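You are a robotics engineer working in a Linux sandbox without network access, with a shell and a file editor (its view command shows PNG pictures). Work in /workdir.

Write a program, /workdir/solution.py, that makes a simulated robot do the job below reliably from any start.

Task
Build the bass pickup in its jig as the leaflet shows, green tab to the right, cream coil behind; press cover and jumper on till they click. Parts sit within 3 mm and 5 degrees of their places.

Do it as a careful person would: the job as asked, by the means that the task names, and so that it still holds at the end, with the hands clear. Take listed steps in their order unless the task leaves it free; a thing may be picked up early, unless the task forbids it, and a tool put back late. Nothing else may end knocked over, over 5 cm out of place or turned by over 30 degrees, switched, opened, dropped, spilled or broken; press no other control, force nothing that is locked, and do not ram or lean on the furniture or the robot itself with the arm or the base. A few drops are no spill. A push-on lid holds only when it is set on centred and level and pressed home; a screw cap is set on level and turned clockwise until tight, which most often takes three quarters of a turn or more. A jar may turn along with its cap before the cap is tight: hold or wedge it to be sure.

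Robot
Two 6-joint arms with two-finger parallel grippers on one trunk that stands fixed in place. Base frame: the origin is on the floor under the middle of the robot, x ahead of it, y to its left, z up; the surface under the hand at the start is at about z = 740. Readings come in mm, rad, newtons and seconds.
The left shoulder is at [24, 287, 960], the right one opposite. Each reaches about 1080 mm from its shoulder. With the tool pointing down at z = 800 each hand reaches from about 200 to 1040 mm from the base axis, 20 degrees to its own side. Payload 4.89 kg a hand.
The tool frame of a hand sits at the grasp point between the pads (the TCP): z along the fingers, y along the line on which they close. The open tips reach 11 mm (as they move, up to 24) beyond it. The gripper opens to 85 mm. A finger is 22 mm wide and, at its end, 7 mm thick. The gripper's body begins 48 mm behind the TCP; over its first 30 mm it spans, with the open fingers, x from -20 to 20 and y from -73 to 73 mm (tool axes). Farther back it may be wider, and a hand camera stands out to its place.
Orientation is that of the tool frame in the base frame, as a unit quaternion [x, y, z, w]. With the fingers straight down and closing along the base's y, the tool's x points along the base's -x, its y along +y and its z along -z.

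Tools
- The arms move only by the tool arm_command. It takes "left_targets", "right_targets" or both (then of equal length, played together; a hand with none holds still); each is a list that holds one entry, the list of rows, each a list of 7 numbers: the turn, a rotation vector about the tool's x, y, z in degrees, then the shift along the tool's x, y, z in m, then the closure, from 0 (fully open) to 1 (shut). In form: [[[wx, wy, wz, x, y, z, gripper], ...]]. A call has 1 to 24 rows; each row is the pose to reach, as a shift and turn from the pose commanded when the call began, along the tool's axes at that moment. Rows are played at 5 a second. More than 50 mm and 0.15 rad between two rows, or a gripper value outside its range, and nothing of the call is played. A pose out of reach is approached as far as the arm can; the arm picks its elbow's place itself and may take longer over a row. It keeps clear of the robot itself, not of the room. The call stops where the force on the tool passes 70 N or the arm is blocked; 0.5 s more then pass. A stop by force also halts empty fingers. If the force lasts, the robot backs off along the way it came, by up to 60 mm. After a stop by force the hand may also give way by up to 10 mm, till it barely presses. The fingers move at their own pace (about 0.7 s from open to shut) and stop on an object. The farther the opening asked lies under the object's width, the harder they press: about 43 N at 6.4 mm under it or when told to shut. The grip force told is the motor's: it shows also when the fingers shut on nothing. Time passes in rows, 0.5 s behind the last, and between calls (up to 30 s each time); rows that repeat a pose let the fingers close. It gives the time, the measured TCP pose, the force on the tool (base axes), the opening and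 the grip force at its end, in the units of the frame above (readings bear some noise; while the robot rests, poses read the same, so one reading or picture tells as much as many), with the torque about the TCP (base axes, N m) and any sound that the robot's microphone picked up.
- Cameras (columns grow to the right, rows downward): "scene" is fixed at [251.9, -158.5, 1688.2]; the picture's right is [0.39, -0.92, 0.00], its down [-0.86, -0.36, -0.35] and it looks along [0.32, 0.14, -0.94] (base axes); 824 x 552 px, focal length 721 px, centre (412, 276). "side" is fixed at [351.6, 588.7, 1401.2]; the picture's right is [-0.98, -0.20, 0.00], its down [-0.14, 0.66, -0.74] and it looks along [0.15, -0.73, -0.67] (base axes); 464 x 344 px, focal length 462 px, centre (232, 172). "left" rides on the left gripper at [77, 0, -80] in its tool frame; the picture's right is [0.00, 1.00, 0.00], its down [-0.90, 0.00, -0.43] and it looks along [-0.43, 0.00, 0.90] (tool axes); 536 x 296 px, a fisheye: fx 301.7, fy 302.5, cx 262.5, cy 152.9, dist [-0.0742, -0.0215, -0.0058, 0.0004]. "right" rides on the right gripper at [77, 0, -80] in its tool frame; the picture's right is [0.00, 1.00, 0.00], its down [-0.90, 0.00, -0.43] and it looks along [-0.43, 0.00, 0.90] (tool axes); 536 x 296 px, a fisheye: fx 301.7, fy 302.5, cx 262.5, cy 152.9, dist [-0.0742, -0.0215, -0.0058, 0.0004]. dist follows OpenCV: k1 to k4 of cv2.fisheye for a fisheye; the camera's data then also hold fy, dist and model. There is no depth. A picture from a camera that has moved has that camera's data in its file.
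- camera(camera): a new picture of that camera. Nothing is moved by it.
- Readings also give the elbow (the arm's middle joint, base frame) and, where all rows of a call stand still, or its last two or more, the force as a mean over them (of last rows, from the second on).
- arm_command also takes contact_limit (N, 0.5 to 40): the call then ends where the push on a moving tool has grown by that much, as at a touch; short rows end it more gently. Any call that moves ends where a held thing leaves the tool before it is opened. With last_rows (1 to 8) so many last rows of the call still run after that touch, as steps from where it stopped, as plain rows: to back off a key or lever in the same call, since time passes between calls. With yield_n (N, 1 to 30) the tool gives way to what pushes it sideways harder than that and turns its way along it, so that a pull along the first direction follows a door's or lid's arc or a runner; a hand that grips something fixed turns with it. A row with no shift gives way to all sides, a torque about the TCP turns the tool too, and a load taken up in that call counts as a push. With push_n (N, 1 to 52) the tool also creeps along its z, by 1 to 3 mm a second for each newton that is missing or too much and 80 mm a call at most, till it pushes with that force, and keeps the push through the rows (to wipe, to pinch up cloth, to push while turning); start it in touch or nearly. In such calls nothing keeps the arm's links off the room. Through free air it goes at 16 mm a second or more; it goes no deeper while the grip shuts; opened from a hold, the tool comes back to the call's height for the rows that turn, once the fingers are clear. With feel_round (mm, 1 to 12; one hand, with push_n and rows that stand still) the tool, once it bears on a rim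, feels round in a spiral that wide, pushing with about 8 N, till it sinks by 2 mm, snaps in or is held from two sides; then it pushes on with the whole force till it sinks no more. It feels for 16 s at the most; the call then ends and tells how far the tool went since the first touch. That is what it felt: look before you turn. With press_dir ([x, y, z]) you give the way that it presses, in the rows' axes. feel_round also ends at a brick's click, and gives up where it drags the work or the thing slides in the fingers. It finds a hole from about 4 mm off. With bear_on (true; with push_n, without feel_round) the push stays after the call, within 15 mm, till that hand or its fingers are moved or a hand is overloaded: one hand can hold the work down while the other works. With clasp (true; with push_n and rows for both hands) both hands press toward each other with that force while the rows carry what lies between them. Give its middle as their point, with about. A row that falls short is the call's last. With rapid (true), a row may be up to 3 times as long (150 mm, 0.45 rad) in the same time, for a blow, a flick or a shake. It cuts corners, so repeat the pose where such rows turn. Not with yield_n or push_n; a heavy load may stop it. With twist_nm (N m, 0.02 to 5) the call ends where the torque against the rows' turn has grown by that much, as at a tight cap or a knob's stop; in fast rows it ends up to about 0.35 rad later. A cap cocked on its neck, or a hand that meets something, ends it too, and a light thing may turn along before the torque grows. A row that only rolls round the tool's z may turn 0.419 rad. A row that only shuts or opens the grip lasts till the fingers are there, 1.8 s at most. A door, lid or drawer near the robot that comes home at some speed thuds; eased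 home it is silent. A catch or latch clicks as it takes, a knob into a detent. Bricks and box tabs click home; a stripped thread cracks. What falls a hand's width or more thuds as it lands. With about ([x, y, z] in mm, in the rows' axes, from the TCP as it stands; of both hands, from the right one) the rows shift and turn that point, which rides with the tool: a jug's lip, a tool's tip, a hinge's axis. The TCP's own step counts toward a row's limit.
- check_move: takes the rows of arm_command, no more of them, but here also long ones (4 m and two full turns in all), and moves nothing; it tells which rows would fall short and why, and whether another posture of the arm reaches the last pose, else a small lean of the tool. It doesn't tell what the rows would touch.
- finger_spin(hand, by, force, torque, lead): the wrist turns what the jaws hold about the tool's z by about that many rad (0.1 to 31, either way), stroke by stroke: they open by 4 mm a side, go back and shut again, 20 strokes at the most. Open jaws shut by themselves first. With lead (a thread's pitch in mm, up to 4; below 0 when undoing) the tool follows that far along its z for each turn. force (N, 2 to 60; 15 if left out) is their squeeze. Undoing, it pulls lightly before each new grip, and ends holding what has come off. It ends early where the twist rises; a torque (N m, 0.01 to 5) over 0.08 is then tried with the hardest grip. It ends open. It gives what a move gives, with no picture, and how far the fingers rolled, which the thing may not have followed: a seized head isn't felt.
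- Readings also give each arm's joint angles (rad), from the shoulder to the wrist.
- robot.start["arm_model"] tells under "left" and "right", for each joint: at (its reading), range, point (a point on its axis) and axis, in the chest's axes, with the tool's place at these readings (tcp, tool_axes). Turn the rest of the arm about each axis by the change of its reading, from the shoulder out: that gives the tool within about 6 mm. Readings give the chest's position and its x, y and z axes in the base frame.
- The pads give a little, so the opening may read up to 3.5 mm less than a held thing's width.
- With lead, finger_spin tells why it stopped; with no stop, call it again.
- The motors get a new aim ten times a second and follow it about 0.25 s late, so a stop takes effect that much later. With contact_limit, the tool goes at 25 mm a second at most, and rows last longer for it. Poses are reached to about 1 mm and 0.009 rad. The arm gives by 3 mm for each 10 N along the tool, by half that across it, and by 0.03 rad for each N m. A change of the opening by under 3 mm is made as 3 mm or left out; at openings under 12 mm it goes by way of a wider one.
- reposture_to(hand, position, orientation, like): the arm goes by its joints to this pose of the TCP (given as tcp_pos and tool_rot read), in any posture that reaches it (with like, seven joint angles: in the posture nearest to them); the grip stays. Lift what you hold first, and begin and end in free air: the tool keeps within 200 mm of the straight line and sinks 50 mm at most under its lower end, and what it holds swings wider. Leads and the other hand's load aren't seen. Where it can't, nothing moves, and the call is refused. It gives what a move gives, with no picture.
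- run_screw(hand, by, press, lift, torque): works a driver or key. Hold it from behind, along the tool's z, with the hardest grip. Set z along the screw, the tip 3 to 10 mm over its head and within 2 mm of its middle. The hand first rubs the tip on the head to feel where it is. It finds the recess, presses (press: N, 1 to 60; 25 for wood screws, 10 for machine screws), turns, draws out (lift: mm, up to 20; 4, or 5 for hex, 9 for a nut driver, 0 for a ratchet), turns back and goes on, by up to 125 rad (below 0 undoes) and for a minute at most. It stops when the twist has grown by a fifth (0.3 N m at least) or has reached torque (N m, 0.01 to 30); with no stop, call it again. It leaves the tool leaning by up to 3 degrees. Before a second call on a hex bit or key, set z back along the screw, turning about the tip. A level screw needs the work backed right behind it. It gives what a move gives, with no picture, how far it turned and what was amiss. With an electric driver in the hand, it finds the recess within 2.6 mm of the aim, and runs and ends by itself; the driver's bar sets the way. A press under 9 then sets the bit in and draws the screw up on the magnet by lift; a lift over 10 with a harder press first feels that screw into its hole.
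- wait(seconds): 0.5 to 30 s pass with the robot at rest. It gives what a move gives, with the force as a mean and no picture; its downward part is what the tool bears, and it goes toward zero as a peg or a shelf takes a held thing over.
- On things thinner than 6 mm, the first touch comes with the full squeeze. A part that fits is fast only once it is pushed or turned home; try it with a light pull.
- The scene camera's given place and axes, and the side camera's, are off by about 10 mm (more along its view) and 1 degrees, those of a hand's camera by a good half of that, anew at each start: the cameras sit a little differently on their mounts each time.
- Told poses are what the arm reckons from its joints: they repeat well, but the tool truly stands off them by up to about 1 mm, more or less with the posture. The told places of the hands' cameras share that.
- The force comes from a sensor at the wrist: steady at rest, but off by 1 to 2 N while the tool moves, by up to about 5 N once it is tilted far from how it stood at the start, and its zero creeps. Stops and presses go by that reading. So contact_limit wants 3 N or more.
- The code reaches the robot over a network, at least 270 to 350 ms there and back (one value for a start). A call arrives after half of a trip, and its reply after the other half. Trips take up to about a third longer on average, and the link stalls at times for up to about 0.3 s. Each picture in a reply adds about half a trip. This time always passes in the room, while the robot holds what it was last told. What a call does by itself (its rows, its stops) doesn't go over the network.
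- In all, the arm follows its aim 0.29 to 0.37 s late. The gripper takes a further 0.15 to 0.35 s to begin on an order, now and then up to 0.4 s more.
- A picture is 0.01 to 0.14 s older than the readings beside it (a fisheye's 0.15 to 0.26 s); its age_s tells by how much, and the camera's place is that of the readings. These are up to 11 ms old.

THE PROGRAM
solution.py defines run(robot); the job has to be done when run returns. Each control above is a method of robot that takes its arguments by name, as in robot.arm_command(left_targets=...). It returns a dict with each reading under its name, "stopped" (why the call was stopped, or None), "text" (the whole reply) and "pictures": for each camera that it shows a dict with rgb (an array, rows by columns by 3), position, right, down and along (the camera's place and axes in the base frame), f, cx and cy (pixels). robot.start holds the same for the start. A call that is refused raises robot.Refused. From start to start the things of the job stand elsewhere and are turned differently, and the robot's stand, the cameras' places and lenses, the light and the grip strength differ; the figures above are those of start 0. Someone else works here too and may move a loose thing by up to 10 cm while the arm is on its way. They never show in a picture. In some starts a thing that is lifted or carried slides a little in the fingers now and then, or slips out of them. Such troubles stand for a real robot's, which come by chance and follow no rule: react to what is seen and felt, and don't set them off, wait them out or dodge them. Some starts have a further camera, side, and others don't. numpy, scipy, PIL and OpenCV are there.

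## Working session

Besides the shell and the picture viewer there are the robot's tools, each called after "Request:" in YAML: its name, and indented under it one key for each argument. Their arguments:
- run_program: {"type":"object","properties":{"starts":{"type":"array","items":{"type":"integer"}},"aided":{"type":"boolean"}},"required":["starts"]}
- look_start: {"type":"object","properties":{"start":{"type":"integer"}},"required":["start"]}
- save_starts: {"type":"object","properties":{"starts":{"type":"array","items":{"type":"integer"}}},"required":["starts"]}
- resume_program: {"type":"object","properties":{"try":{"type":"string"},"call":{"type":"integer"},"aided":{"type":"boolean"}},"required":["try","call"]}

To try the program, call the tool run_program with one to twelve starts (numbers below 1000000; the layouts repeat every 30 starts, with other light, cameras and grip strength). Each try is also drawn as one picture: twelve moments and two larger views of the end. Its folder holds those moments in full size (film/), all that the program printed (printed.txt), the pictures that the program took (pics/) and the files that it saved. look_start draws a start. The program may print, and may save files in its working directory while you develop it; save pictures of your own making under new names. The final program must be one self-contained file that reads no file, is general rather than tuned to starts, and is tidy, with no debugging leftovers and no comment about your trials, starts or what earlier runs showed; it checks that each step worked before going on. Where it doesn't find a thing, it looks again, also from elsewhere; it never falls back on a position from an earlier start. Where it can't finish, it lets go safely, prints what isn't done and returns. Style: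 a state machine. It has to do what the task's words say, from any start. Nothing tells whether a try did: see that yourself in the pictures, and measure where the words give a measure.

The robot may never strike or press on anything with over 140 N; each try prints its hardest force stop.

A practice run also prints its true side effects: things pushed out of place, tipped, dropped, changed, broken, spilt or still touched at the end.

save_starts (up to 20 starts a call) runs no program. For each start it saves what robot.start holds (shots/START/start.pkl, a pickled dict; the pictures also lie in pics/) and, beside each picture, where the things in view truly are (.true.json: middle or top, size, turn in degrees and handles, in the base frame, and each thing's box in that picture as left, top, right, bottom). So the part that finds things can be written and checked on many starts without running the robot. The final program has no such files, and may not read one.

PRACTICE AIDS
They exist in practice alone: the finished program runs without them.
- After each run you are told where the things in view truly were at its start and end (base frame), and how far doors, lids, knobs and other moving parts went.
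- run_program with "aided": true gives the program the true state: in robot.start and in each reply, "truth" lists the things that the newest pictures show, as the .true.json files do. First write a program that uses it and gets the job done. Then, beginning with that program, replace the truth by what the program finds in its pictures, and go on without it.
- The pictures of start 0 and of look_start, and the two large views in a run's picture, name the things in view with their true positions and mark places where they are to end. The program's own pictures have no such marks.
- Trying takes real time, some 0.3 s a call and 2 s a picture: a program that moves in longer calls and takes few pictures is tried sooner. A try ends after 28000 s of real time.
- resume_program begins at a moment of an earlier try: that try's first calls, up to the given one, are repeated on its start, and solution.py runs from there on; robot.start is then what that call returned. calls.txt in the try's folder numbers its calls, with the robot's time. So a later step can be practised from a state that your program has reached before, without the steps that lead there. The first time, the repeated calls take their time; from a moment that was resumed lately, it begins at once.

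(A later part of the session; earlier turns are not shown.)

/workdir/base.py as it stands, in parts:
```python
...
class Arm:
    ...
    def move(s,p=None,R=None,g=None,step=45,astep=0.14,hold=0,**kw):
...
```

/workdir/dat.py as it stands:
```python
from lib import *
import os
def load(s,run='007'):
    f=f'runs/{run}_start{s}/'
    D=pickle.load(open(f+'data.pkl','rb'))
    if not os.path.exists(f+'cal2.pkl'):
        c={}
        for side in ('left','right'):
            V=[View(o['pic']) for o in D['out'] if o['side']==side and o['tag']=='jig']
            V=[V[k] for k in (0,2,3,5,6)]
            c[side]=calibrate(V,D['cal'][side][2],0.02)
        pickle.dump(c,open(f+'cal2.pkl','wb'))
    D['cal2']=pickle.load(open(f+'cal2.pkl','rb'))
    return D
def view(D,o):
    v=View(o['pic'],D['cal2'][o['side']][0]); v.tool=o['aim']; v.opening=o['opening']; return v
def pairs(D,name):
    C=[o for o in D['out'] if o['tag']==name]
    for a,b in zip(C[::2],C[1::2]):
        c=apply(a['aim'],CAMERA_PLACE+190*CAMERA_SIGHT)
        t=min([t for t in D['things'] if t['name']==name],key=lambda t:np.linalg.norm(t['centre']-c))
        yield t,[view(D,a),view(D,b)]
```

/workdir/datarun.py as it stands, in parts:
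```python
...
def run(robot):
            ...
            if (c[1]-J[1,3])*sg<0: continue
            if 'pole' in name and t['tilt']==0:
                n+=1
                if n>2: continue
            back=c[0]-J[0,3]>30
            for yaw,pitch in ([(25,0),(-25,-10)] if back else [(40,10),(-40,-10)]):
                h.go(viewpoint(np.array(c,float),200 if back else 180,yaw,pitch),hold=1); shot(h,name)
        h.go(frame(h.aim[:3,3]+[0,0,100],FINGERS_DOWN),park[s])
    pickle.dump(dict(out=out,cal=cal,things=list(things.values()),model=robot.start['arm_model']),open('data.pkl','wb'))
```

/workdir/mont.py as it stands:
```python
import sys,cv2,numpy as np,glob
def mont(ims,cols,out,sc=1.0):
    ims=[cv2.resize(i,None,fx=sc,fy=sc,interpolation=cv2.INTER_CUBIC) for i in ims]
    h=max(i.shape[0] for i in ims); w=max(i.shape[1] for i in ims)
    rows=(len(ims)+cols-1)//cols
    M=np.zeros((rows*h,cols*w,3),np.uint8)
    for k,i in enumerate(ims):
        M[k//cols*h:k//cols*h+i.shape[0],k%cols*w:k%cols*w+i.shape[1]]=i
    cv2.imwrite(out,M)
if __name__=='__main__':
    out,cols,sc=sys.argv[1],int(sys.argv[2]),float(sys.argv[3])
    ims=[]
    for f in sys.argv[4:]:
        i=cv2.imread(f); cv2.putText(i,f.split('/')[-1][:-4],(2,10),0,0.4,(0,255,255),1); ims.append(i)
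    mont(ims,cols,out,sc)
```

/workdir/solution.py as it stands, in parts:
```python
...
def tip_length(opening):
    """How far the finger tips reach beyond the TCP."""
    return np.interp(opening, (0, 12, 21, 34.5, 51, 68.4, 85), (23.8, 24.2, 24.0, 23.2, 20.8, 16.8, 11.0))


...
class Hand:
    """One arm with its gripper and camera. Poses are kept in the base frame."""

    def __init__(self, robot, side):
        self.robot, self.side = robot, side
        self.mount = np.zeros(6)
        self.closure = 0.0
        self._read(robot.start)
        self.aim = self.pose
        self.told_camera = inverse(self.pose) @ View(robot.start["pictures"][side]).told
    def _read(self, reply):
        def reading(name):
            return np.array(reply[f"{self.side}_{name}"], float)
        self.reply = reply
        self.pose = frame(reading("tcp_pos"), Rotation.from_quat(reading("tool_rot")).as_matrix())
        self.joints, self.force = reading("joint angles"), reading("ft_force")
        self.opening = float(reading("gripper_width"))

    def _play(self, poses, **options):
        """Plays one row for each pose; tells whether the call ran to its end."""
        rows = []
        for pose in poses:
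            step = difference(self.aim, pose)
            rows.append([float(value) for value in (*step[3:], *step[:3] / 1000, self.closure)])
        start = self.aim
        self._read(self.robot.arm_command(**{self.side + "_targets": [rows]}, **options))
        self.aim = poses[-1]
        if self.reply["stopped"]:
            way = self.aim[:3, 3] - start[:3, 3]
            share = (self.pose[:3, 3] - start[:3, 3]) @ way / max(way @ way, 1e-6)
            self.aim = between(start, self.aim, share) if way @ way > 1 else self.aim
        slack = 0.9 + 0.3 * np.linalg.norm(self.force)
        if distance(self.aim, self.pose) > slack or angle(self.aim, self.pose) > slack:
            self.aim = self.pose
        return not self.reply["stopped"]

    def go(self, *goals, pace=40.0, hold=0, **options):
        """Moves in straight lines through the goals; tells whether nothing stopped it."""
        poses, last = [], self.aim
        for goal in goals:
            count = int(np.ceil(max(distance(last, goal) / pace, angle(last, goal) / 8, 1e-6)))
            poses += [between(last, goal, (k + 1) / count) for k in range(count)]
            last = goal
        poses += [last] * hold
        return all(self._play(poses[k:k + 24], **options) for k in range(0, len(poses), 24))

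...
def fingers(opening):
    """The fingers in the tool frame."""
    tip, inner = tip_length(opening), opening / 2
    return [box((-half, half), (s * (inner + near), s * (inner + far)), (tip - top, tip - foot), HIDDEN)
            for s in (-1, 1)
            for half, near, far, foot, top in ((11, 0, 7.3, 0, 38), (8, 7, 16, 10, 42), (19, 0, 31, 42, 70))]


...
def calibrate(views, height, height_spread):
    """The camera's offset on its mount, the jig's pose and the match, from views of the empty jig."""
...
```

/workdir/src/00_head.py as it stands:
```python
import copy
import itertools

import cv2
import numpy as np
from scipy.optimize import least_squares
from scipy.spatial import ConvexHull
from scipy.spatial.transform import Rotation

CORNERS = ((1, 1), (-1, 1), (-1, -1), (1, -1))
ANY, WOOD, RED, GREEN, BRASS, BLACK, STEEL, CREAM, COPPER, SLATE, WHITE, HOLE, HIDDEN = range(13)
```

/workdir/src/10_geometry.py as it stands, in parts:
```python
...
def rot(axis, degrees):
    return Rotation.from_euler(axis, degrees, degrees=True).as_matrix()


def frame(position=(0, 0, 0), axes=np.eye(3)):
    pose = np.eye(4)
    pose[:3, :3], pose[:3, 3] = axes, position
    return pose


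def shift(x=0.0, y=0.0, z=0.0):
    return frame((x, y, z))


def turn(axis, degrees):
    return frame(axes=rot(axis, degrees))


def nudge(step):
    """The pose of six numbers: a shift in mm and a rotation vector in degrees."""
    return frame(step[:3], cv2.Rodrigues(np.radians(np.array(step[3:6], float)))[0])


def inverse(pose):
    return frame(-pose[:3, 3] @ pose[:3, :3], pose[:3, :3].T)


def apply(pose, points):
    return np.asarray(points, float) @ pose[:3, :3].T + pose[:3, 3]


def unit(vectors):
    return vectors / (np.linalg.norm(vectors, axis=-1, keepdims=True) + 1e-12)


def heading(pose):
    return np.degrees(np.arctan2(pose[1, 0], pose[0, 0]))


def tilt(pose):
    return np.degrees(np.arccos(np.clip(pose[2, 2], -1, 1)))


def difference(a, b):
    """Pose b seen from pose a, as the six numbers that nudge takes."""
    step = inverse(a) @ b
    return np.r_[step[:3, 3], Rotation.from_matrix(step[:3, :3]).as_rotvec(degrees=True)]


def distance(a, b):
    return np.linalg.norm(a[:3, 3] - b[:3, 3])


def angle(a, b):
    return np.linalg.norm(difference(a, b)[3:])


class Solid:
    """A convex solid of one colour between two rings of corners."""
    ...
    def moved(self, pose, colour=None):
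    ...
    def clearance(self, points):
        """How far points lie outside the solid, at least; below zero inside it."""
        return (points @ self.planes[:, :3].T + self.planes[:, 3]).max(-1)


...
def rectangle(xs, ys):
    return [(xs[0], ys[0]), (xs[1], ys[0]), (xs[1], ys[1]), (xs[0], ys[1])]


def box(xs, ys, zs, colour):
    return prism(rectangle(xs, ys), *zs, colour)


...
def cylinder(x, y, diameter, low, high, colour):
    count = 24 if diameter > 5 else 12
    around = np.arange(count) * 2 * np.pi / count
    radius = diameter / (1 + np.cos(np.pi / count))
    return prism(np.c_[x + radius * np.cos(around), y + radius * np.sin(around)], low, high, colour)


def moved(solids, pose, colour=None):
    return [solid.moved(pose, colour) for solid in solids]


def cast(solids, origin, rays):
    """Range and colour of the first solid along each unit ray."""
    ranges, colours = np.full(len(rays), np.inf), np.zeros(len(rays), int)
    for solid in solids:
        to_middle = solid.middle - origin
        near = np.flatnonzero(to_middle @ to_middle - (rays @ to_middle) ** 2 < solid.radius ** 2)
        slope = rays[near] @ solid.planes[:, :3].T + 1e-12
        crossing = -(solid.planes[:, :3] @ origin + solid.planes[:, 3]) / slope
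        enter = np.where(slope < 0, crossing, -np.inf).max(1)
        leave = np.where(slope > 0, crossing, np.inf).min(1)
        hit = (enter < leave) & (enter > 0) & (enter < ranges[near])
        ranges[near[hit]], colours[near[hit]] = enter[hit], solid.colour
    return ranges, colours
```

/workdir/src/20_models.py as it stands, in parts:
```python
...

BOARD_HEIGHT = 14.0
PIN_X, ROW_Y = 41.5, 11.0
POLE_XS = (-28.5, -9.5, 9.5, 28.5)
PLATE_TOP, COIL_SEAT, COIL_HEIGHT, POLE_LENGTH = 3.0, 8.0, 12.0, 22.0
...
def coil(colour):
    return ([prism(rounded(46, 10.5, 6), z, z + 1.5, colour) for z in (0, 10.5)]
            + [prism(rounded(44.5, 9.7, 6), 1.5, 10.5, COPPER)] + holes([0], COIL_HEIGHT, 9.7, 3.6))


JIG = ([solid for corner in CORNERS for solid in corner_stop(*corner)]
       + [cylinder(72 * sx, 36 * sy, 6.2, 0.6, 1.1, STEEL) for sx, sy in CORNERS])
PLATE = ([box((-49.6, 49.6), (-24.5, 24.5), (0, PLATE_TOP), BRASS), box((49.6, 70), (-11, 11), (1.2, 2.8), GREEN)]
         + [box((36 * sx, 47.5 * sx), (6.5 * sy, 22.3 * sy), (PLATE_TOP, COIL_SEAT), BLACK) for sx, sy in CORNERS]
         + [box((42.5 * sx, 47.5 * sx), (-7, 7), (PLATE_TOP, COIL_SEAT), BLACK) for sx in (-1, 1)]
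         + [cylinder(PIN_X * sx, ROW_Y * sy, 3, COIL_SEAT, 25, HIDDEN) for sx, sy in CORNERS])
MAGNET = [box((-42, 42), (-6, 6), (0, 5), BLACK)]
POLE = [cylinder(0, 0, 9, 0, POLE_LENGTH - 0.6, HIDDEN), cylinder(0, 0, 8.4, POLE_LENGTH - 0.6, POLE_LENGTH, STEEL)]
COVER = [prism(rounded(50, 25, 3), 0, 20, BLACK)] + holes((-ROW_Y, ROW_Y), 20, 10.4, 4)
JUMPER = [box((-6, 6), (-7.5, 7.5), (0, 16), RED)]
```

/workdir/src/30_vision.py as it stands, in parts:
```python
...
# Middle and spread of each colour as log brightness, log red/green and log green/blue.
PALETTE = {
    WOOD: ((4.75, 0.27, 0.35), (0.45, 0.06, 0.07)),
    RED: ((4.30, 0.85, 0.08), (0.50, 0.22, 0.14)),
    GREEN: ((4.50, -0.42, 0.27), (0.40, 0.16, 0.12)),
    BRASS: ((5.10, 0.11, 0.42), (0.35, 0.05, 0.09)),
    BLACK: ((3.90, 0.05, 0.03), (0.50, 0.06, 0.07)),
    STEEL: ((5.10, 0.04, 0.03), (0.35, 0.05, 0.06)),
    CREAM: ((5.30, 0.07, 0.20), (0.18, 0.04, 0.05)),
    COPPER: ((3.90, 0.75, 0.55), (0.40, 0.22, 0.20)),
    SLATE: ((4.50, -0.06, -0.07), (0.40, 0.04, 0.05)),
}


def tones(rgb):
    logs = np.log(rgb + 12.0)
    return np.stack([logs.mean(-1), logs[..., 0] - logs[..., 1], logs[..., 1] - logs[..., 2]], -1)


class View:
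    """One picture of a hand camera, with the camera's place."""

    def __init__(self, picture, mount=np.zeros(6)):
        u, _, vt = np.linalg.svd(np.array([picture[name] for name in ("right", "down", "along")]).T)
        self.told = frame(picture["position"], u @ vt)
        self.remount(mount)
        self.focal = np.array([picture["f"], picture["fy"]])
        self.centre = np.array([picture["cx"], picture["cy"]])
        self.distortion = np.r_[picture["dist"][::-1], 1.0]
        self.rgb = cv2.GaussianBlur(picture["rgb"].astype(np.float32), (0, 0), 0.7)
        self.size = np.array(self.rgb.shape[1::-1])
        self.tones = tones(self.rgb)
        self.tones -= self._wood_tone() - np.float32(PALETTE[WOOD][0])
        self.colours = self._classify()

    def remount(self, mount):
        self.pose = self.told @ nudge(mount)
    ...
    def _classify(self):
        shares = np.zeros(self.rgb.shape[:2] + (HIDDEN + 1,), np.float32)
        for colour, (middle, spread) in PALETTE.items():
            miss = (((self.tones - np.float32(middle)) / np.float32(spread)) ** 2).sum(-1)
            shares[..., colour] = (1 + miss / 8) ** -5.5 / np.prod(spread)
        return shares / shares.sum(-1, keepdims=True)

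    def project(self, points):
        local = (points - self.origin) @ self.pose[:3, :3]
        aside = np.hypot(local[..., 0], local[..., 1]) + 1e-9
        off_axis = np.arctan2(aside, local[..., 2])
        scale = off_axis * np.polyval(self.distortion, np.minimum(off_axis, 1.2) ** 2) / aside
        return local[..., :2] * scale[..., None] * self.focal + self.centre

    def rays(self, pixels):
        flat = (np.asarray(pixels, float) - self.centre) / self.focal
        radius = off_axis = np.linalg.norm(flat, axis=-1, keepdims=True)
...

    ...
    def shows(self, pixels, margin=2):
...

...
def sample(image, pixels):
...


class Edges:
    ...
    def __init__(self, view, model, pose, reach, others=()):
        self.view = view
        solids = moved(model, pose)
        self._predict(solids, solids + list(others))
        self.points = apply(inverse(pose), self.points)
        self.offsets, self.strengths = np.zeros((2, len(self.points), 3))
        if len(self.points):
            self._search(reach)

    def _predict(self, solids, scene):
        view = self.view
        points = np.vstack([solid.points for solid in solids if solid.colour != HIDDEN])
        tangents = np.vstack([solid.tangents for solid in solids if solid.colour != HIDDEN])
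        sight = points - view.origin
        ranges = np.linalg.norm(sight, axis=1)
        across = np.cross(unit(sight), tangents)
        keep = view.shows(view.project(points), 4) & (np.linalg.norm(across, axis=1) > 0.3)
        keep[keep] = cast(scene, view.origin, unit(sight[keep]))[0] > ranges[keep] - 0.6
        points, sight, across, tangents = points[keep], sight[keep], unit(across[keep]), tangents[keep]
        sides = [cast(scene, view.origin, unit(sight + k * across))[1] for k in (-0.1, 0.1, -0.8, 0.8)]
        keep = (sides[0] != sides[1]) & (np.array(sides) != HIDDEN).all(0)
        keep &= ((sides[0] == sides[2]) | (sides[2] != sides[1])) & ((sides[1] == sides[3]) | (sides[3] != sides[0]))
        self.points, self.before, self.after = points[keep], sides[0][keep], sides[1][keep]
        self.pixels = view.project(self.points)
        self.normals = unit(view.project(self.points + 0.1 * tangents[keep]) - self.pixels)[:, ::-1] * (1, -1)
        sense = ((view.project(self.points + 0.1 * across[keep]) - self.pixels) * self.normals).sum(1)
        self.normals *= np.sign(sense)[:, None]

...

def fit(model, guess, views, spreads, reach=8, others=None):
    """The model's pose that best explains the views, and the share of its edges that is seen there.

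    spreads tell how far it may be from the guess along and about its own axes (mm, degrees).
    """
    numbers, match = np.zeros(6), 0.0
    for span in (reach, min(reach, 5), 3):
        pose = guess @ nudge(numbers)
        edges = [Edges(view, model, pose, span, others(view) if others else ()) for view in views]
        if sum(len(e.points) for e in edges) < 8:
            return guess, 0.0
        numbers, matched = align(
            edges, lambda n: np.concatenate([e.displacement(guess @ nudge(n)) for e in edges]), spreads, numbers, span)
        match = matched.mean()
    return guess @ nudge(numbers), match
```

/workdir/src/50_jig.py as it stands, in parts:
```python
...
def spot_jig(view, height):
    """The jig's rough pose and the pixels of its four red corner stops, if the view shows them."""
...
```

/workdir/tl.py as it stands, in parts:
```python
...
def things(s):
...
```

View /workdir/v/a.png

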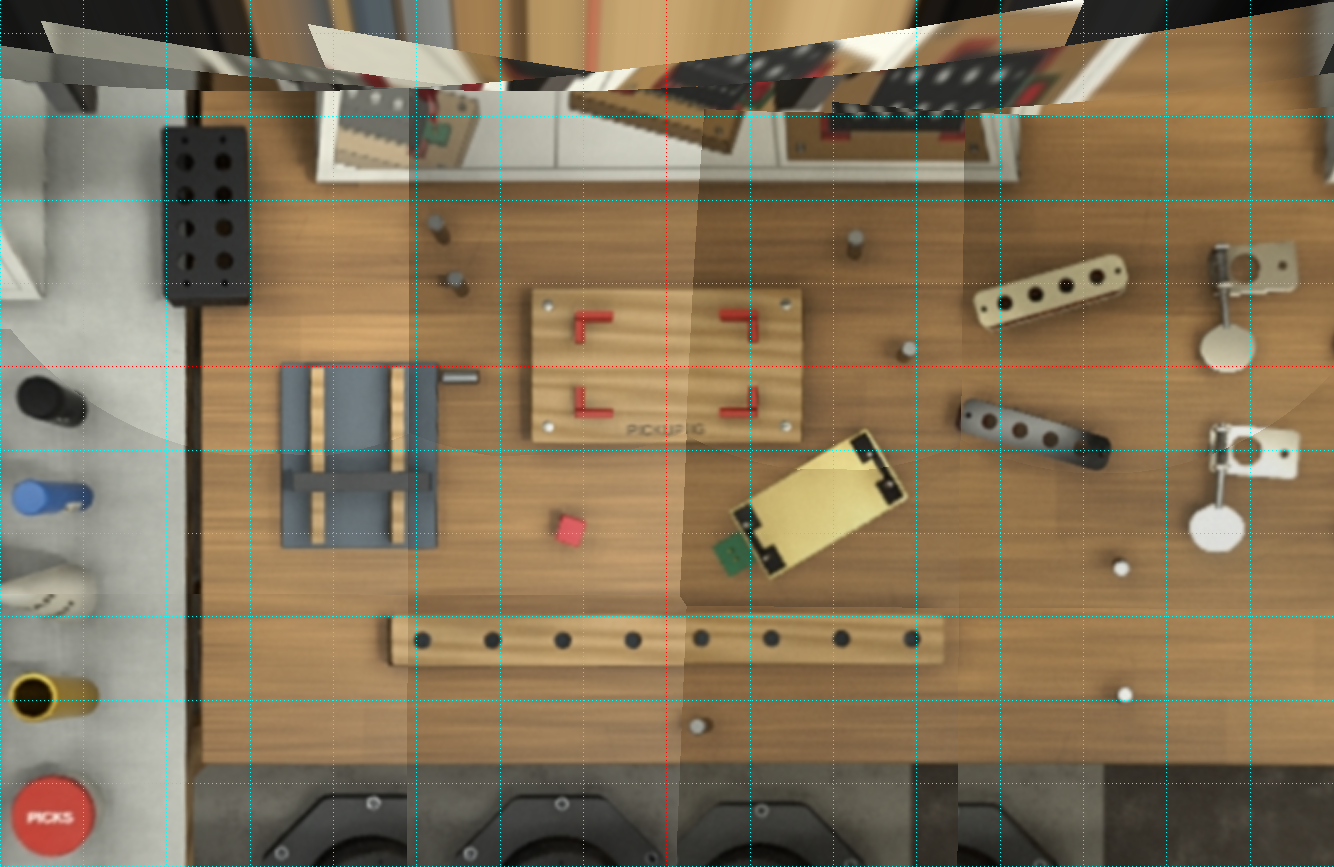

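```bash
cd /workdir && cat > t10.py <<'EOF'
from dat import *
M={'brass base plate':PLATE,'bar magnet':MAGNET,'cream wound coil':coil(CREAM),'black wound coil':coil(BLACK),'black pickup cover':COVER,'steel pole piece':POLE,'red jumper':[box((-8,8),(-7.5,7.5),(0,12),RED)]}
out={}
rng=np.random.default_rng(0)
for s in (0,1,2,8,11,24):
    D=load(s); J=D['cal2']['right'][1]; scene=[('jig',moved(JIG,J)),('board',moved([box((-80,80),(-44,44),(-1,0),WOOD)],J))]
    for n,m in M.items():
        for t,V in pairs(D,n):
            if n=='steel pole piece' and t['tilt']: continue
            G=frame([*t['centre'][:2],t['foot_top_z'][0]],rot('z',t['yaw']))
            if n=='brass base plate':
                if t['tilt']: continue
                G=G@shift(-10)
            G,q=fit(m,G,V,(2,2,.5,.05,.05,2),6); 
            if q>0.45: scene.append((n,moved(m,G)))
    scene.append(('tray',moved([box((-228,-215),(-60,-5),(-11,-10.2),SLATE),box((-228,-142),(-105,-95),(-11,-10.2),HIDDEN)],J)) if s in (0,11,8,1) else ('none',[]))
    for o in D['out']:
        v=view(D,o)
        px=np.stack(np.meshgrid(np.arange(0,536,2),np.arange(0,175,2)),-1); R=v.rays(px.reshape(-1,2))
        best=np.full(len(R),np.inf); lab=np.zeros(len(R),int)
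        for k,(n,so) in enumerate(scene):
            r,c=cast(so,v.origin,R); m=r<best; best[m]=r[m]; lab[m]=c[m]+100*k
        lab=lab.reshape(px.shape[:2]).astype(np.float32)
        ok=(cv2.erode(lab,np.ones((3,3)))==cv2.dilate(lab,np.ones((3,3))))&v.shows(px)
        T=v.tones[0:175:2,::2]
        for l in np.unique(lab[ok]):
            if l==0: continue
            key=(scene[int(l//100)][0],int(l%100)); t=T[ok&(lab==l)]
            out.setdefault(key,[]).append(t[rng.choice(len(t),min(len(t),15),replace=False)])
out={k:np.vstack(v) for k,v in out.items()}
pickle.dump(out,open('tones.pkl','wb'))
names='ANY WOOD RED GREEN BRASS BLACK STEEL CREAM COPPER SLATE WHITE HOLE HIDDEN'.split()
for k,t in out.items():
    if k[1]!=HIDDEN: print(f'{k[0][:16]:16}',f'{names[k[1]]:6}',len(t),*[np.percentile(t[:,j],[3,20,50,80,97]) for j in range(3)])
EOF
time python t10.py
```

```text
jig              RED    3138 [3.98 4.28 4.47 4.61 4.74] [0.57 0.8  0.89 0.96 1.05] [0.1  0.13 0.16 0.22 0.32]
board            WOOD   3623 [4.64 4.81 4.92 5.01 5.09] [0.19 0.21 0.23 0.24 0.26] [0.29 0.32 0.34 0.37 0.4 ]
bar magnet       BLACK  1755 [3.97 4.21 4.31 4.39 4.52] [0.02 0.03 0.04 0.05 0.08] [-0.02 -0.    0.01  0.03  0.06]
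black wound coil BLACK  1869 [3.4  3.69 3.83 4.19 4.95] [0.01 0.03 0.05 0.09 0.23] [-0.    0.02  0.04  0.08  0.18]
black pickup cov BLACK  1249 [3.21 3.42 3.82 4.01 4.17] [0.02 0.04 0.08 0.22 0.28] [-0.    0.02  0.05  0.2   0.3 ]
red jumper       RED    1928 [3.53 3.98 4.44 4.6  4.85] [0.58 0.88 1.06 1.2  1.31] [-0.11 -0.07 -0.03  0.16  0.35]
tray             SLATE  1028 [4.3  4.47 4.59 4.78 4.97] [-0.06 -0.04  0.03  0.17  0.21] [-0.07 -0.05  0.03  0.22  0.31]
jig              STEEL  846 [4.53 4.7  4.92 5.17 5.34] [0.03 0.05 0.06 0.09 0.16] [0.01 0.06 0.1  0.14 0.24]
black wound coil HOLE   993 [2.96 3.21 3.48 3.86 4.12] [0.17 0.24 0.52 0.77 0.86] [0.11 0.19 0.32 0.51 0.7 ]
black pickup cov HOLE   513 [2.47 2.73 3.3  3.66 3.86] [0.03 0.16 0.23 0.27 0.31] [0.01 0.1  0.23 0.29 0.34]
steel pole piece STEEL  2603 [4.62 4.81 4.96 5.25 5.42] [0.01 0.02 0.03 0.05 0.1 ] [-0.02  0.    0.02  0.05  0.09]
cream wound coil COPPER 185 [3.67 3.83 3.95 4.1  4.58] [0.37 0.67 0.75 0.81 0.84] [0.35 0.68 0.83 0.92 1.05]
black wound coil COPPER 183 [3.59 3.71 3.86 4.02 4.11] [0.53 0.74 0.81 0.83 0.87] [0.42 0.7  0.85 0.96 1.02]
cream wound coil CREAM  1104 [5.06 5.19 5.27 5.33 5.41] [-0.03  0.03  0.07  0.08  0.1 ] [0.01 0.08 0.16 0.19 0.21]
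cream wound coil HOLE   585 [3.15 3.33 3.52 3.78 4.21] [0.19 0.29 0.48 0.71 0.81] [0.2  0.29 0.43 0.6  0.87]
brass base plate GREEN  641 [4.01 4.21 4.44 4.63 4.88] [-0.65 -0.52 -0.38 -0.25 -0.12] [0.15 0.23 0.29 0.36 0.46]
brass base plate BRASS  794 [4.61 4.86 5.13 5.31 5.48] [0.01 0.05 0.13 0.15 0.17] [-0.01  0.25  0.38  0.42  0.46]
brass base plate BLACK  796 [3.19 3.41 3.71 4.14 4.74] [0.02 0.05 0.08 0.12 0.17] [0.01 0.04 0.07 0.15 0.3 ]
real	0m31.482s
user	0m30.657s
sys	0m0.242s
```

```bash
cd /workdir && cat > t11.py <<'EOF'
from lib import *
from tl import things
JP={}
for s in range(30):
    S=pickle.load(open(f'shots/{s}/start.pkl','rb'))
    f=[r[0] for side in ('left','right') if (r:=spot_jig(View(S['pictures'][side]),754))]
    c=np.mean([x[:2,3] for x in f],0); JP[s]=frame([round((c[0]-35)/50)*50+35,round((c[1]-10)/50)*50+10,754.2],rot('z',-90))
pickle.dump(JP,open('jigs.pkl','wb'))
FIX={'tray':box((-231,-138),(-109,2),(-99,99),1),'rack':box((-165,166),(-179,-149),(-99,99),1),'board':box((-81.5,81.5),(-46,46),(-99,99),1)}
for s in range(30):
    J=JP[s]; T=things(s); so=[]
    for t in T:
        if t['name'] in('tuner plate',) or 'bottle' in t['name'] or 'bush' in t['name']: continue
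        sz=np.array(t['size'])/2
        if t['tilt']==90: sz=sz[::-1]
        p=inverse(J)@frame([*t['centre'][:2],754.2],rot('z',t['yaw']))
        so.append((t,(cylinder(0,0,9,-1,1,1) if 'pole' in t['name'] and not t['tilt'] else box((-sz[0],sz[0]),(-sz[1],sz[1]),(-9,9),1)).moved(p),p))
    o=[]
    for t,a,p in so:
        if 'leaflet' in t['name'] or 'plate' in t['name']: continue
        pts=a.points*[1,1,0]
        for n,b in list(FIX.items())+[(u['name'][-7:],b) for u,b,_ in so if u is not t]:
            d=np.max((pts@b.planes[:,:3].T+b.planes[:,3])[:,np.abs(b.planes[:,2])<.5],1).min()
            if d<12 and not(t['name']=='bar magnet' and n=='tray'): o.append(f"{t['name'].split()[0] if 'cover' not in t['name'] else 'cover'}{'(ly)' if t['tilt'] and 'pole' in t['name'] else ''}-{n}:{d:.0f}")
    print(s,J[:2,3],' '.join(o))
EOF
python t11.py
```

```text
0 [635. -40.] steel-board:7 cover-tray:6 cover-board:10
1 [635.  10.] 
2 [585.  60.] steel-board:6
3 [635. -40.] 
4 [635.  60.] steel-board:8
5 [685.  60.] steel-rack:9 red-rack:11
6 [585.  10.] steel-rack:6 red-rack:5
7 [585. -40.] 
8 [585.  60.] steel-rack:5
9 [585. -40.] 
10 [685.  10.] steel-board:0
11 [635. -40.] steel(ly)-tray:8
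12 [585.  10.] 
13 [635.  60.] 
14 [585.  10.] 
15 [585.  10.] steel-rack:8 steel-board:5
16 [585.  10.] steel-board:5
17 [585.  10.] 
18 [635. 110.] steel-rack:1
19 [585.  60.] steel-board:1 steel-board:6
20 [585.  60.] 
21 [585.  10.] cover-tray:4
22 [635. -40.] 
23 [635. -40.] steel-rack:7
24 [635.  10.] steel(ly)- jumper:11 red-e piece:11
25 [635. -40.] steel-tray:-15 steel-board:3
26 [585.  10.] steel-tray:8 red-rack:5
27 [585.  10.] black-e piece:7 steel(ly)-nd coil:7
28 [635. -40.] steel-board:1 steel-tray:-2
29 [585. 110.] steel-rack:6 steel-rack:10 steel-rack:2
```

```bash
cd /workdir && mkdir -p old && cp -r src old/src1 && python - <<'EOF'
s=open('src/00_head.py').read()
s=s.replace("import itertools\n","import itertools\nfrom dataclasses import dataclass\n")
s+='''

class Setback(Exception):
    """A step has not worked as it should."""


def require(condition, trouble):
    if not condition:
        raise Setback(trouble)
'''
open('src/00_head.py','w').write(s)

s=open('src/10_geometry.py').read()
s=s.replace('''def difference(a, b):''','''def wrap(degrees):
    return (degrees + 180) % 360 - 180


def raised(pose, height):
    return shift(z=height) @ pose


def difference(a, b):''')
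s=s.replace('''def cast(solids''','''def gap(solids, others, enough):
    """The least distance between two sets of solids, up to enough; below zero where they overlap."""
    least = enough
    for a, b in itertools.product(solids, others):
        if max(a.clearance(b.middle) - b.radius, b.clearance(a.middle) - a.radius) < least:
            least = min(least, a.clearance(b.points[::2]).min(), b.clearance(a.points[::2]).min())
    return least


def cast(solids''')
open('src/10_geometry.py','w').write(s)

s=open('src/30_vision.py').read()
a=s.index('PALETTE = {'); b=s.index('def tones')
s=s[:a]+'''PALETTE = {
    WOOD: ((4.75, 0.26, 0.34), (0.45, 0.055, 0.065)),
    RED: ((4.35, 0.92, 0.07), (0.50, 0.22, 0.14)),
    GREEN: ((4.45, -0.40, 0.28), (0.40, 0.16, 0.11)),
    BRASS: ((5.10, 0.12, 0.40), (0.35, 0.035, 0.07)),
    BLACK: ((3.85, 0.05, 0.03), (0.42, 0.05, 0.06)),
    STEEL: ((4.85, 0.035, 0.025), (0.25, 0.05, 0.06)),
    WHITE: ((5.35, 0.02, 0.03), (0.22, 0.05, 0.06)),
    CREAM: ((5.27, 0.07, 0.18), (0.16, 0.035, 0.05)),
    COPPER: ((3.90, 0.75, 0.70), (0.40, 0.20, 0.24)),
    SLATE: ((4.55, -0.06, -0.07), (0.35, 0.04, 0.05)),
}
# The other colours that a surface takes on in glare or shade, and how much they count.
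LOOKS = {
    BLACK: {STEEL: 0.5},
    STEEL: {WHITE: 1.0, BLACK: 0.5},
    WHITE: {STEEL: 1.0, CREAM: 1.0},
    CREAM: {WHITE: 1.0},
    BRASS: {CREAM: 1.0, WHITE: 1.0},
}


'''+s[b:]
s=s.replace('''        return shares / shares.sum(-1, keepdims=True)
''','''        mixing = np.eye(HIDDEN + 1, dtype=np.float32)
        for colour, looks in LOOKS.items():
            mixing[list(looks), colour] = list(looks.values())
        return shares / shares.sum(-1, keepdims=True) @ mixing
''')
s=s.replace('''        self.colours = self._classify()
''','''        self.colours = self._classify()
        self.tool, self.fingers = None, []
''')
s=s.replace("self._predict(solids, solids + list(others))","self._predict(solids, solids + view.fingers + list(others))")
s=s.replace("def fit(model, guess, views, spreads, reach=8, others=None):","def fit(model, guess, views, spreads, reach=8, others=()):")
s=s.replace("others(view) if others else ())","others)")
s=s.replace("        keep[keep] = cast(scene","        keep[keep] = cast(scene")
open('src/30_vision.py','w').write(s)

s=open('src/20_models.py').read()
a=s.index('JUMPER = ')
s=s[:a]+'''JUMPER = [box((-6, 6), (-7.5, 7.5), (0, 16), RED)]
LYING_JUMPER = [box((-8, 8), (-7.5, 7.5), (0, 12), RED)]
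# Only the upper band of a lying pole looks like steel; its flanks mirror the bench.
LYING_POLE = [box((-11, 11), (-3.2, 3.2), (6.8, 7.8), STEEL)]
RACK = [box((-166, 166), (-15.5, 15.5), (0, 11), WOOD)]
TRAY = [box((-47, 47), (-56, 56), (0, 4), SLATE)] + [box((x - 4, x + 4), (-54, 54), (4, 11), WOOD) for x in (-24, 24)]
LEAFLET = [Solid(*([(x, y, z) for x, y in rectangle((-214, 214), ys)] for ys, z in (((-4, 200), 0), ((130, 145), 270))),
                 WHITE)]
'''
s=s.replace("BOARD_HEIGHT = 14.0","BOARD_HEIGHT = 14.2")
s=s.replace('''PLATE = (''','''BOARD = [box((-82, 82), (-46.5, 46.5), (-BOARD_HEIGHT, 0), WOOD)]
PLATE = (''',1) if False else s.replace('''\nPLATE = (''','''\nBOARD = [box((-82, 82), (-46.5, 46.5), (-BOARD_HEIGHT, 0), WOOD)]\nPLATE = (''',1)
open('src/20_models.py','w').write(s)
EOF
cat > src/40_hand.py <<'EOF'


# ---------------------------------------------------------------- the hands

FULL_OPENING = 85.0
FINGERS_DOWN = np.diag([-1.0, 1.0, -1.0])
CAMERA_PLACE, CAMERA_SIGHT = np.array([77.0, 0.0, -80.0]), unit(np.array([-0.43, 0.0, 0.9]))
HAND_BODY = [box((-38, 38), (-45, 45), (-142, -78), HIDDEN), cylinder(0, 0, 110, -300, -142, HIDDEN),
             box((38, 104), (-22, 22), (-128, -70), HIDDEN)]


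def tip_length(opening):
    """How far the finger tips reach beyond the TCP."""
    return np.interp(opening, (0, 12, 21, 34.5, 51, 68.4, 85), (23.8, 24.2, 24.0, 23.2, 20.8, 16.8, 11.0))


def fingers(opening):
    """The fingers in the tool frame."""
    tip, inner = tip_length(opening), opening / 2
    return [box((-half, half), (s * (inner + near), s * (inner + far)), (tip - top, tip - foot), HIDDEN)
            for s in (-1, 1)
            for half, near, far, foot, top in ((11, 0, 7.3, 0, 38), (8, 7, 16, 10, 42), (19, 0, 31, 42, 102))]


def pinch(opening, x, height, yaw=0.0, lean=0.0):
    """The tool pose that has the middle of the finger tips at that place.

    At yaw 0 the fingers close along y and the camera is toward -x; a lean above 0 lifts the camera.
    """
    axes = rot("z", yaw) @ rot("y", lean) @ FINGERS_DOWN
    return frame(np.array([x, 0, height]) - axes[:, 2] * tip_length(opening), axes)


def viewpoint(target, span, yaw=0.0, lean=0.0):
    """The tool pose from which the camera looks at the target over that span; straight down at lean 25."""
    axes = rot("z", yaw) @ rot("y", lean) @ FINGERS_DOWN
    return frame(target - axes @ (CAMERA_PLACE + span * CAMERA_SIGHT), axes)


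def between(a, b, share):
    return a @ nudge(difference(a, b) * share)


class Hand:
    """One arm with its gripper and camera. Poses are kept in the base frame."""

    def __init__(self, robot, side):
        self.robot, self.side = robot, side
        self.sign = 1 if side == "left" else -1
        self.mount, self.jig = np.zeros(6), None
        self.closure = 0.0
        self._read(robot.start)
        self.aim = self.pose
        self.told_cameras = [difference(self.pose, View(robot.start["pictures"][side]).told)]
        arm = robot.start["arm_model"][side]
        chest = frame(robot.start["chest position"], np.transpose(robot.start["chest axes"]))
        self.shoulder = apply(chest, arm["point"][0])
        self.wrist_offset = np.subtract(arm["tcp"], arm["point"][0]) @ arm["axis"][1]
        self.rest = frame(self.shoulder + (320, 80 * self.sign, 60), FINGERS_DOWN)

    def _read(self, reply):
        def reading(name):
            return np.array(reply[f"{self.side}_{name}"], float)
        self.reply = reply
        self.pose = frame(reading("tcp_pos"), Rotation.from_quat(reading("tool_rot")).as_matrix())
        self.force, self.opening = reading("ft_force"), float(reading("gripper_width"))

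    def _play(self, poses, **options):
        """Plays one row for each pose; tells whether the call ran to its end."""
        steps = [difference(self.aim, pose) for pose in poses]
        rows = [[float(value) for value in (*step[3:], *step[:3] / 1000, self.closure)] for step in steps]
        self._read(self.robot.arm_command(**{self.side + "_targets": [rows]}, **options))
        slack = 1.0 + 0.3 * np.linalg.norm(self.force)
        followed = distance(poses[-1], self.pose) < slack and angle(poses[-1], self.pose) < slack
        self.aim = poses[-1] if followed and not self.reply["stopped"] else self.pose
        return not self.reply["stopped"]

    def go(self, *goals, pace=40.0, hold=0, **options):
        """Moves in straight lines through the goals; tells whether nothing stopped it."""
        poses, last = [], self.aim
        for goal in goals:
            count = int(np.ceil(max(distance(last, goal) / pace, angle(last, goal) / 8) - 0.001))
            poses += [between(last, goal, (k + 1) / count) for k in range(count)]
            last = goal
        poses += [last] * hold
        return all(self._play(poses[k:k + 24], **options) for k in range(0, len(poses), 24))

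    def reach(self, *goals, **options):
        """Moves through free air to the last goal."""
        arrived = self.go(*goals, hold=1, **options)
        require(arrived and distance(self.pose, goals[-1]) < 6 and angle(self.pose, goals[-1]) < 4,
                f"the {self.side} hand did not get where it was sent ({self.reply['stopped'] or 'out of reach'})")

    def aim_opening(self, opening):
        """Has the fingers go to this opening during the next move."""
        self.closure = float(np.clip(1 - opening / FULL_OPENING, 0, 1))

    def set_opening(self, opening):
        self.aim_opening(opening)
        self.go(hold=5)

    def push(self, force, rows=6, **options):
        """Presses along the fingers; tells whether something clicked."""
        self.go(hold=rows, push_n=force, **options)
        self.aim = self.pose
        return self.heard_click()

    def heard_click(self):
        return "click" in self.reply["text"].lower()

    def look(self):
        view = View(self.robot.camera(camera=self.side)["pictures"][self.side], self.mount)
        self.told_cameras.append(difference(self.pose, view.told))
        self.aim = view.tool = view.told @ inverse(nudge(np.median(self.told_cameras, axis=0)))
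        view.fingers = moved(fingers(self.opening), view.tool)
        return view

    def bearing(self, position):
        """The heading of the arm's plane with the tool at that position."""
        x, y = position[:2] - self.shoulder[:2]
        return np.degrees(np.arctan2(y, x) - np.arcsin(np.clip(self.wrist_offset / np.hypot(x, y), -1, 1)))

    def roll(self, pose):
        """How far the wrist is rolled from the middle of its range."""
        return wrap(np.degrees(np.arctan2(-pose[0, 1], pose[1, 1])) - self.bearing(pose[:3, 3]))

    def can_reach(self, pose):
        return abs(self.roll(pose)) < 160 and 300 < np.linalg.norm(pose[:2, 3] - self.shoulder[:2]) < 880

    def travel(self, goal, height, farthest=np.inf):
        """Goes up, across at that height at least and down; it crosses and turns no farther ahead than that."""
        height = max(height, self.aim[2, 3], goal[2, 3])
        above = [raised(pose, height - pose[2, 3]) for pose in (self.aim, goal)]
        if angle(*above) < 25 and distance(*above) < 90:
            self.reach(*above, goal)
            return
        start, end = (shift(x=min(0, farthest - pose[0, 3])) @ pose for pose in above)
        middle = (start[:3, 3] + end[:3, 3]) / 2
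        yaw = self.bearing(middle) + (self.roll(start) + self.roll(end)) / 2
        self.reach(above[0], start, frame(middle, rot("z", yaw) @ FINGERS_DOWN), end, above[1], goal)
EOF
cat > src/60_kinds.py <<'EOF'


# ---------------------------------------------------------------- the things to find and the steps

@dataclass
class Mark:
    """A patch of one colour as seen from above, weighed by itself and against the band around it."""
    colour: int
    half_size: tuple
    middle: tuple = (0, 0)
    radius: float = 0.0
    weight: float = 1.0
    contrast: float = 1.0


@dataclass(eq=False)
class Grip:
    """The width between the pads and the tool's pose on the part."""
    width: float
    tool: np.ndarray


@dataclass(eq=False)
class Kind:
    """One kind of thing as it rests on the bench. It looks the same after a turn by its period."""
    name: str
    model: list
    top: float
    marks: list
    grips: list = ()
    period: float = 180.0
    may_tilt: bool = False
    upright: "Kind" = None


@dataclass(eq=False)
class Thing:
    kind: Kind
    pose: np.ndarray
    quality: float = 0.0

    def solids(self):
        return moved(self.kind.model, self.pose)


def grips(width, height, offsets, yaw=0.0):
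    return [Grip(width, turn("z", yaw) @ pinch(width, offset, height)) for offset in offsets]


ALONG_A_BAR = (0, -7, 7, -14, 14, -21, 21)
ROUND = 15.0

BASE_PLATE = Kind(
    "base plate", PLATE, 5,
    [Mark(GREEN, (10, 11), (60, 0), weight=0.4, contrast=0.15), Mark(BRASS, (34, 22), weight=0.2, contrast=0)]
    + [Mark(BLACK, (5, 21), (42 * s, 0), weight=0.2, contrast=0.1) for s in (-1, 1)],
    grips(25, 9.5, [PIN_X]) + grips(25, 9.5, [PIN_X], 180), period=360, may_tilt=True)
BAR_MAGNET = Kind("bar magnet", MAGNET, 5, [Mark(BLACK, (42, 6))], grips(12, 0.5, ALONG_A_BAR))
BLACK_COIL = Kind("black coil", coil(BLACK), 12, [Mark(BLACK, (46, 10.5), radius=6)], grips(21, 4, ALONG_A_BAR))
CREAM_COIL = Kind("cream coil", coil(CREAM), 12, [Mark(CREAM, (46, 10.5), radius=6)], grips(21, 6, ALONG_A_BAR))
STANDING_POLE = Kind("pole piece", POLE, 22, [Mark(STEEL, (4.2, 4.2), radius=4.2)], grips(9, 12.5, [0]), period=ROUND)
PICKUP_COVER = Kind("cover", COVER, 20, [Mark(BLACK, (50, 25), radius=3)],
                    grips(50, 6, ALONG_A_BAR + (-30, 30)) + grips(50, 12, ALONG_A_BAR + (-30, 30)))
STANDING_JUMPER = Kind("jumper", JUMPER, 16, [Mark(RED, (6, 7.5))], grips(15, 6, [-4]))
POLE_ON_SIDE = Kind("lying pole piece", LYING_POLE, 7, [Mark(STEEL, (11, 3))],
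                    grips(9, 1, (0, -6, 6)) + grips(22, 1, (0, -5, 5), 90), upright=STANDING_POLE)
JUMPER_ON_SIDE = Kind("lying jumper", LYING_JUMPER, 12, [Mark(RED, (8, 7.5))],
                      grips(15, 3, (0, -4, 4, -8, 8)) + grips(16, 3, (0, -4, 4, -8, 8), 90), upright=STANDING_JUMPER)
LOOSE_KINDS = (BASE_PLATE, BAR_MAGNET, BLACK_COIL, CREAM_COIL, STANDING_POLE, POLE_ON_SIDE, PICKUP_COVER,
               STANDING_JUMPER, JUMPER_ON_SIDE)

STANDING_LEAFLET = Kind(
    "leaflet", LEAFLET, 2,
    [Mark(WHITE, (208, 3), (0, 4), weight=0.35, contrast=0), Mark(WOOD, (208, 4), (0, -5), weight=0.35, contrast=0)]
    + [Mark(colour, (5, 3), (x * s, 4), weight=0.075, contrast=0)
       for colour, x in ((WHITE, 204), (WOOD, 217)) for s in (-1, 1)])
POLE_RACK = Kind("rack", RACK, 11, [Mark(BLACK, (4.5, 4.5), (x, 0), 4.5, 1 / 8, 1 / 8) for x in range(-147, 148, 42)])
PARTS_TRAY = Kind("tray", TRAY, 4, [Mark(SLATE, (46, 55), weight=2), Mark(WOOD, (46, 55), weight=-0.5, contrast=0)])


@dataclass(eq=False)
class Step:
    """One part of the leaflet. Heights count from the part's seat."""
    kind: Kind
    seat: np.ndarray
    entry: float            # where the part begins to go into or onto its guide
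    release: float          # where the fingers let go of it
    press: Grip             # where the finger tips then bear on it
    clicks: bool = False
    guide: "Step" = None


def leaflet_steps():
    def on_top(height, opening=0, x=0):
        return Grip(opening, pinch(opening, x, height))

    coils = [Step(kind, shift(0, y, COIL_SEAT), 17, release, on_top(COIL_HEIGHT))
             for kind, y, release in ((BLACK_COIL, -ROW_Y, 0), (CREAM_COIL, ROW_Y, 7))]
    poles = [Step(STANDING_POLE, shift(x, row.seat[1, 3], PLATE_TOP), 17, 5.5, on_top(POLE_LENGTH), guide=row)
             for row in coils for x in POLE_XS]
    return [Step(BASE_PLATE, np.eye(4), 5.5, 0, on_top(PLATE_TOP)),
            Step(BAR_MAGNET, shift(z=PLATE_TOP), 5, 0, on_top(5)), *coils, *poles,
            Step(PICKUP_COVER, shift(z=PLATE_TOP), 22, 0, on_top(20, 36), clicks=True),
            Step(STANDING_JUMPER, shift(60, 0, PLATE_TOP), 8, 0, on_top(16, x=-4), clicks=True)]
EOF
cat > src/70_search.py <<'EOF'


# ---------------------------------------------------------------- searching the bench

# Heights over the bench of all that a part may rest on: the bench, the tray, its rails or the rack, the jig.
SUPPORTS = np.array([0.0, 4.0, 11.0, BOARD_HEIGHT])
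CELL = 1.5


class BenchMap:
    """The colours of the bench from above, blended from many views; sharp for all that lies at the height asked."""

    def __init__(self, views, jig, hidden=()):
        self.views, self.bench = views, jig @ shift(z=-BOARD_HEIGHT)
        self.cells = np.stack(np.meshgrid(np.arange(-330, 330, CELL), np.arange(-270, 200, CELL)), -1)
        self.weights = [self._weights(view, list(hidden)) for view in views]
        self.layers = {}

    @staticmethod
    def _weights(view, hidden):
        """How much each pixel counts: more the more steeply it looks down, nothing where the bench is hidden."""
        pixels = np.stack(np.meshgrid(*(np.arange(1, size, 3) for size in view.size)), -1)
        rays = view.rays(pixels)
        free = np.isinf(cast(view.fingers + hidden, view.origin, rays.reshape(-1, 3))[0]).reshape(rays.shape[:2])
        free = cv2.erode((free & view.shows(pixels)).astype(np.uint8), np.ones((3, 3)))
        weights = free * np.clip(-rays[..., 2] - 0.6, 0, 1) ** 2
        return cv2.resize(weights.astype(np.float32), tuple(map(int, view.size)))

    def layer(self, colour, height):
        if (colour, height) not in self.layers:
            points = apply(self.bench, np.dstack([self.cells[::8, ::8], np.full(self.cells[::8, ::8].shape[:2], height)]))
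            rows, columns = np.indices(self.cells.shape[:2], np.float32) / 8
            total = np.zeros(self.cells.shape[:2] + (2,), np.float32)
            for view, weights in zip(self.views, self.weights):
                pixels = cv2.remap(view.project(points).astype(np.float32), columns, rows, cv2.INTER_LINEAR)
                total += cv2.remap(np.dstack([view.colours[..., colour] * weights, weights]), pixels, None, cv2.INTER_LINEAR)
            self.layers[colour, height] = total[..., 0] / (total[..., 1] + 1e-3)
        return self.layers[colour, height]

    @staticmethod
    def _templates(marks, degrees):
        span = int(max(np.hypot(*np.add(np.abs(mark.middle), mark.half_size)) for mark in marks) / CELL) + 5
        places = np.stack(np.meshgrid(*[np.arange(-span, span + 1) * CELL] * 2), -1) @ rot("z", degrees)[:2, :2]
        templates = {}
        for mark in marks:
            beyond = np.abs(places - mark.middle) - mark.half_size + mark.radius
            outside = np.linalg.norm(np.maximum(beyond, 0), axis=-1) + np.minimum(beyond.max(-1), 0) - mark.radius
            patch, band = np.clip(0.5 - outside / CELL, 0, 1), np.clip(2.2 - np.abs(outside - 4) / CELL, 0, 1)
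            template = mark.weight * patch / patch.sum() - mark.contrast * band / band.sum()
            templates[mark.colour] = templates.get(mark.colour, 0) + template.astype(np.float32)
        return templates

    def sightings(self, kind, headings, supports, most, least_score):
        """The places where the map looks most like that kind of thing, the best first."""
        scores, choices = np.zeros(self.cells.shape[:2]), np.zeros(self.cells.shape)
        for degrees in headings:
            templates = self._templates(kind.marks, degrees)
            for support in supports:
                score = sum(cv2.filter2D(self.layer(colour, support + kind.top), -1, template)
                            for colour, template in templates.items())
                choices[score > scores] = degrees, support
                scores = np.maximum(scores, score)
        found = []
        while len(found) < most and scores.max() > least_score:
            peak = np.unravel_index(scores.argmax(), scores.shape)
            degrees, support = choices[peak]
            found.append(Thing(kind, self.bench @ shift(*self.cells[peak], support) @ turn("z", degrees), scores[peak]))
            scores[np.linalg.norm(self.cells - self.cells[peak], axis=-1) < max(9, 0.6 * kind.model[0].radius)] = 0
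        return found

    def best_views(self, thing, count):
        middle = apply(thing.pose, (0, 0, thing.kind.top))
        merits = [sample(weights, np.clip(view.project(middle), 0, view.size)[None, None])[0, 0]
                  for view, weights in zip(self.views, self.weights)]
        return [self.views[k] for k in np.argsort(merits)[::-1][:count] if merits[k] > 0.002]


def refine(thing, views, bench_height, reach, others=()):
    """The thing at the pose that the views show; its quality is the share of its edges that is seen."""
    kind = thing.kind
    spin = 0.01 if kind.period == ROUND else 6
    lean = 8 if kind.may_tilt else 0.02
    pose, match = fit(kind.model, thing.pose, views, (4, 4, 5, lean, lean, spin), reach, others)
    if kind.may_tilt:
        pose, match = fit(kind.model, pose, views, (4, 4, 5, lean, lean, spin), reach, others)
    misses = bench_height + SUPPORTS - pose[2, 3]
    miss = misses[np.abs(misses).argmin()]
    if tilt(pose) < 2.5 and abs(miss) < 2:
        level = frame(pose[:3, 3] + (0, 0, miss), rot("z", heading(pose)))
        pose, match = fit(kind.model, level, views, (2, 2, 0.1, 0.02, 0.02, spin), 4, others)
    return Thing(kind, pose, match)


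def find_fixtures(views, jig):
    """The leaflet, the rack and the tray, as far as they are seen."""
    bench = BenchMap(views, jig)
    return [thing for kind in (STANDING_LEAFLET, POLE_RACK, PARTS_TRAY)
            for thing in bench.sightings(kind, np.arange(-6, 6.1, 1), [0], 1, 0.45)]


def find_parts(views, jig, kinds, hidden):
    """The loose parts of these kinds, the surest first."""
    bench = BenchMap(views, jig, hidden)
    found = []
    for kind in kinds:
        headings = [0] if kind.period == ROUND else np.arange(0, kind.period, 7.5)
        most = 14 if STANDING_POLE in (kind, kind.upright) else 3
        for sighting in bench.sightings(kind, headings, SUPPORTS, most, 0.25):
            if views := bench.best_views(sighting, 4):
                thing = refine(sighting, views, bench.bench[2, 3], 6)
                thing.score = sighting.quality
                found.append(thing)
    return found
EOF
cat > src/80_job.py <<'EOF'
EOF
cat > dev.py <<'EOF'
import pickle
np.set_printoptions(suppress=True,precision=2,linewidth=170)
def P(T): return np.r_[T[:3,3],heading(T),tilt(T)]
LOG=[]
_look=Hand.look
def look(self):
    import sys
    cam=self.robot.camera; got={}
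    class R:
        def camera(_,**k): got.update(cam(**k)); return got
    robot,self.robot=self.robot,R()
    try: v=_look(self)
    finally: self.robot=robot
    p=dict(got['pictures'][self.side]); p['rgb']=cv2.imencode('.png',p['rgb'])[1]
    f=sys._getframe(1); tags=[]
    while f and len(tags)<3: tags.append(f.f_code.co_name); f=f.f_back
    LOG.append(dict(tags=tags,side=self.side,pic=p,tool=v.tool,opening=self.opening,mount=self.mount,jig=self.jig,truth=got.get('truth')))
    v.index=len(LOG)-1
    return v
Hand.look=look
EOF
cat > surveyrun.py <<'EOF'
def run(robot):
    H={s:Hand(robot,s) for s in ('left','right')}
    try:
        for h in H.values(): h.reach(h.rest)
        for s,h in H.items():
            h.travel(viewpoint(np.array([620,30,752.]),330),835)
            c=spot_jig(h.look(),754)[0][:3,3]
            V=[]
            for yaw,off,d in [(90,20,190),(90,-10,270),(0,-30,200),(0,30,190),(-90,20,190),(-90,-10,270)]:
                yaw*=h.sign; h.travel(viewpoint(c+rot('z',yaw)@[off,0,0],d,yaw),835); V.append(h.look())
            h.mount,J,m=calibrate(V,754,1)
            h.aim_opening(17); T=frame(J[:3,3])@pinch(17,0,0,-90*h.sign); h.reach(raised(T,7)); h.go(raised(T,-6),pace=1,contact_limit=4); tz=h.pose[2,3]-tip_length(h.opening)
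            h.push(5); print('touch',tz,h.pose[2,3]-tip_length(h.opening),h.force)
            h.mount,h.jig,m=calibrate(V,tz,0.02); print(s,h.mount,P(h.jig),m)
            h.go(raised(T,30)); h.aim_opening(85)
            for k,(lean,v) in enumerate(((0,0),(10,-60),(20,-130))):
                for u in (75,225)[::(-1)**k]:
                    cam=apply(h.jig,(-u*h.sign,v,256))
                    h.travel(viewpoint(cam,0,0,lean),835); survey(h)
            h.travel(h.rest,835)
    finally:
        pickle.dump(LOG,open('log.pkl','wb'))
def survey(h): return h.look()
EOF
cat src/*.py dev.py surveyrun.py > solution.py; python -c "import solution"
```

```text
(no output)
```

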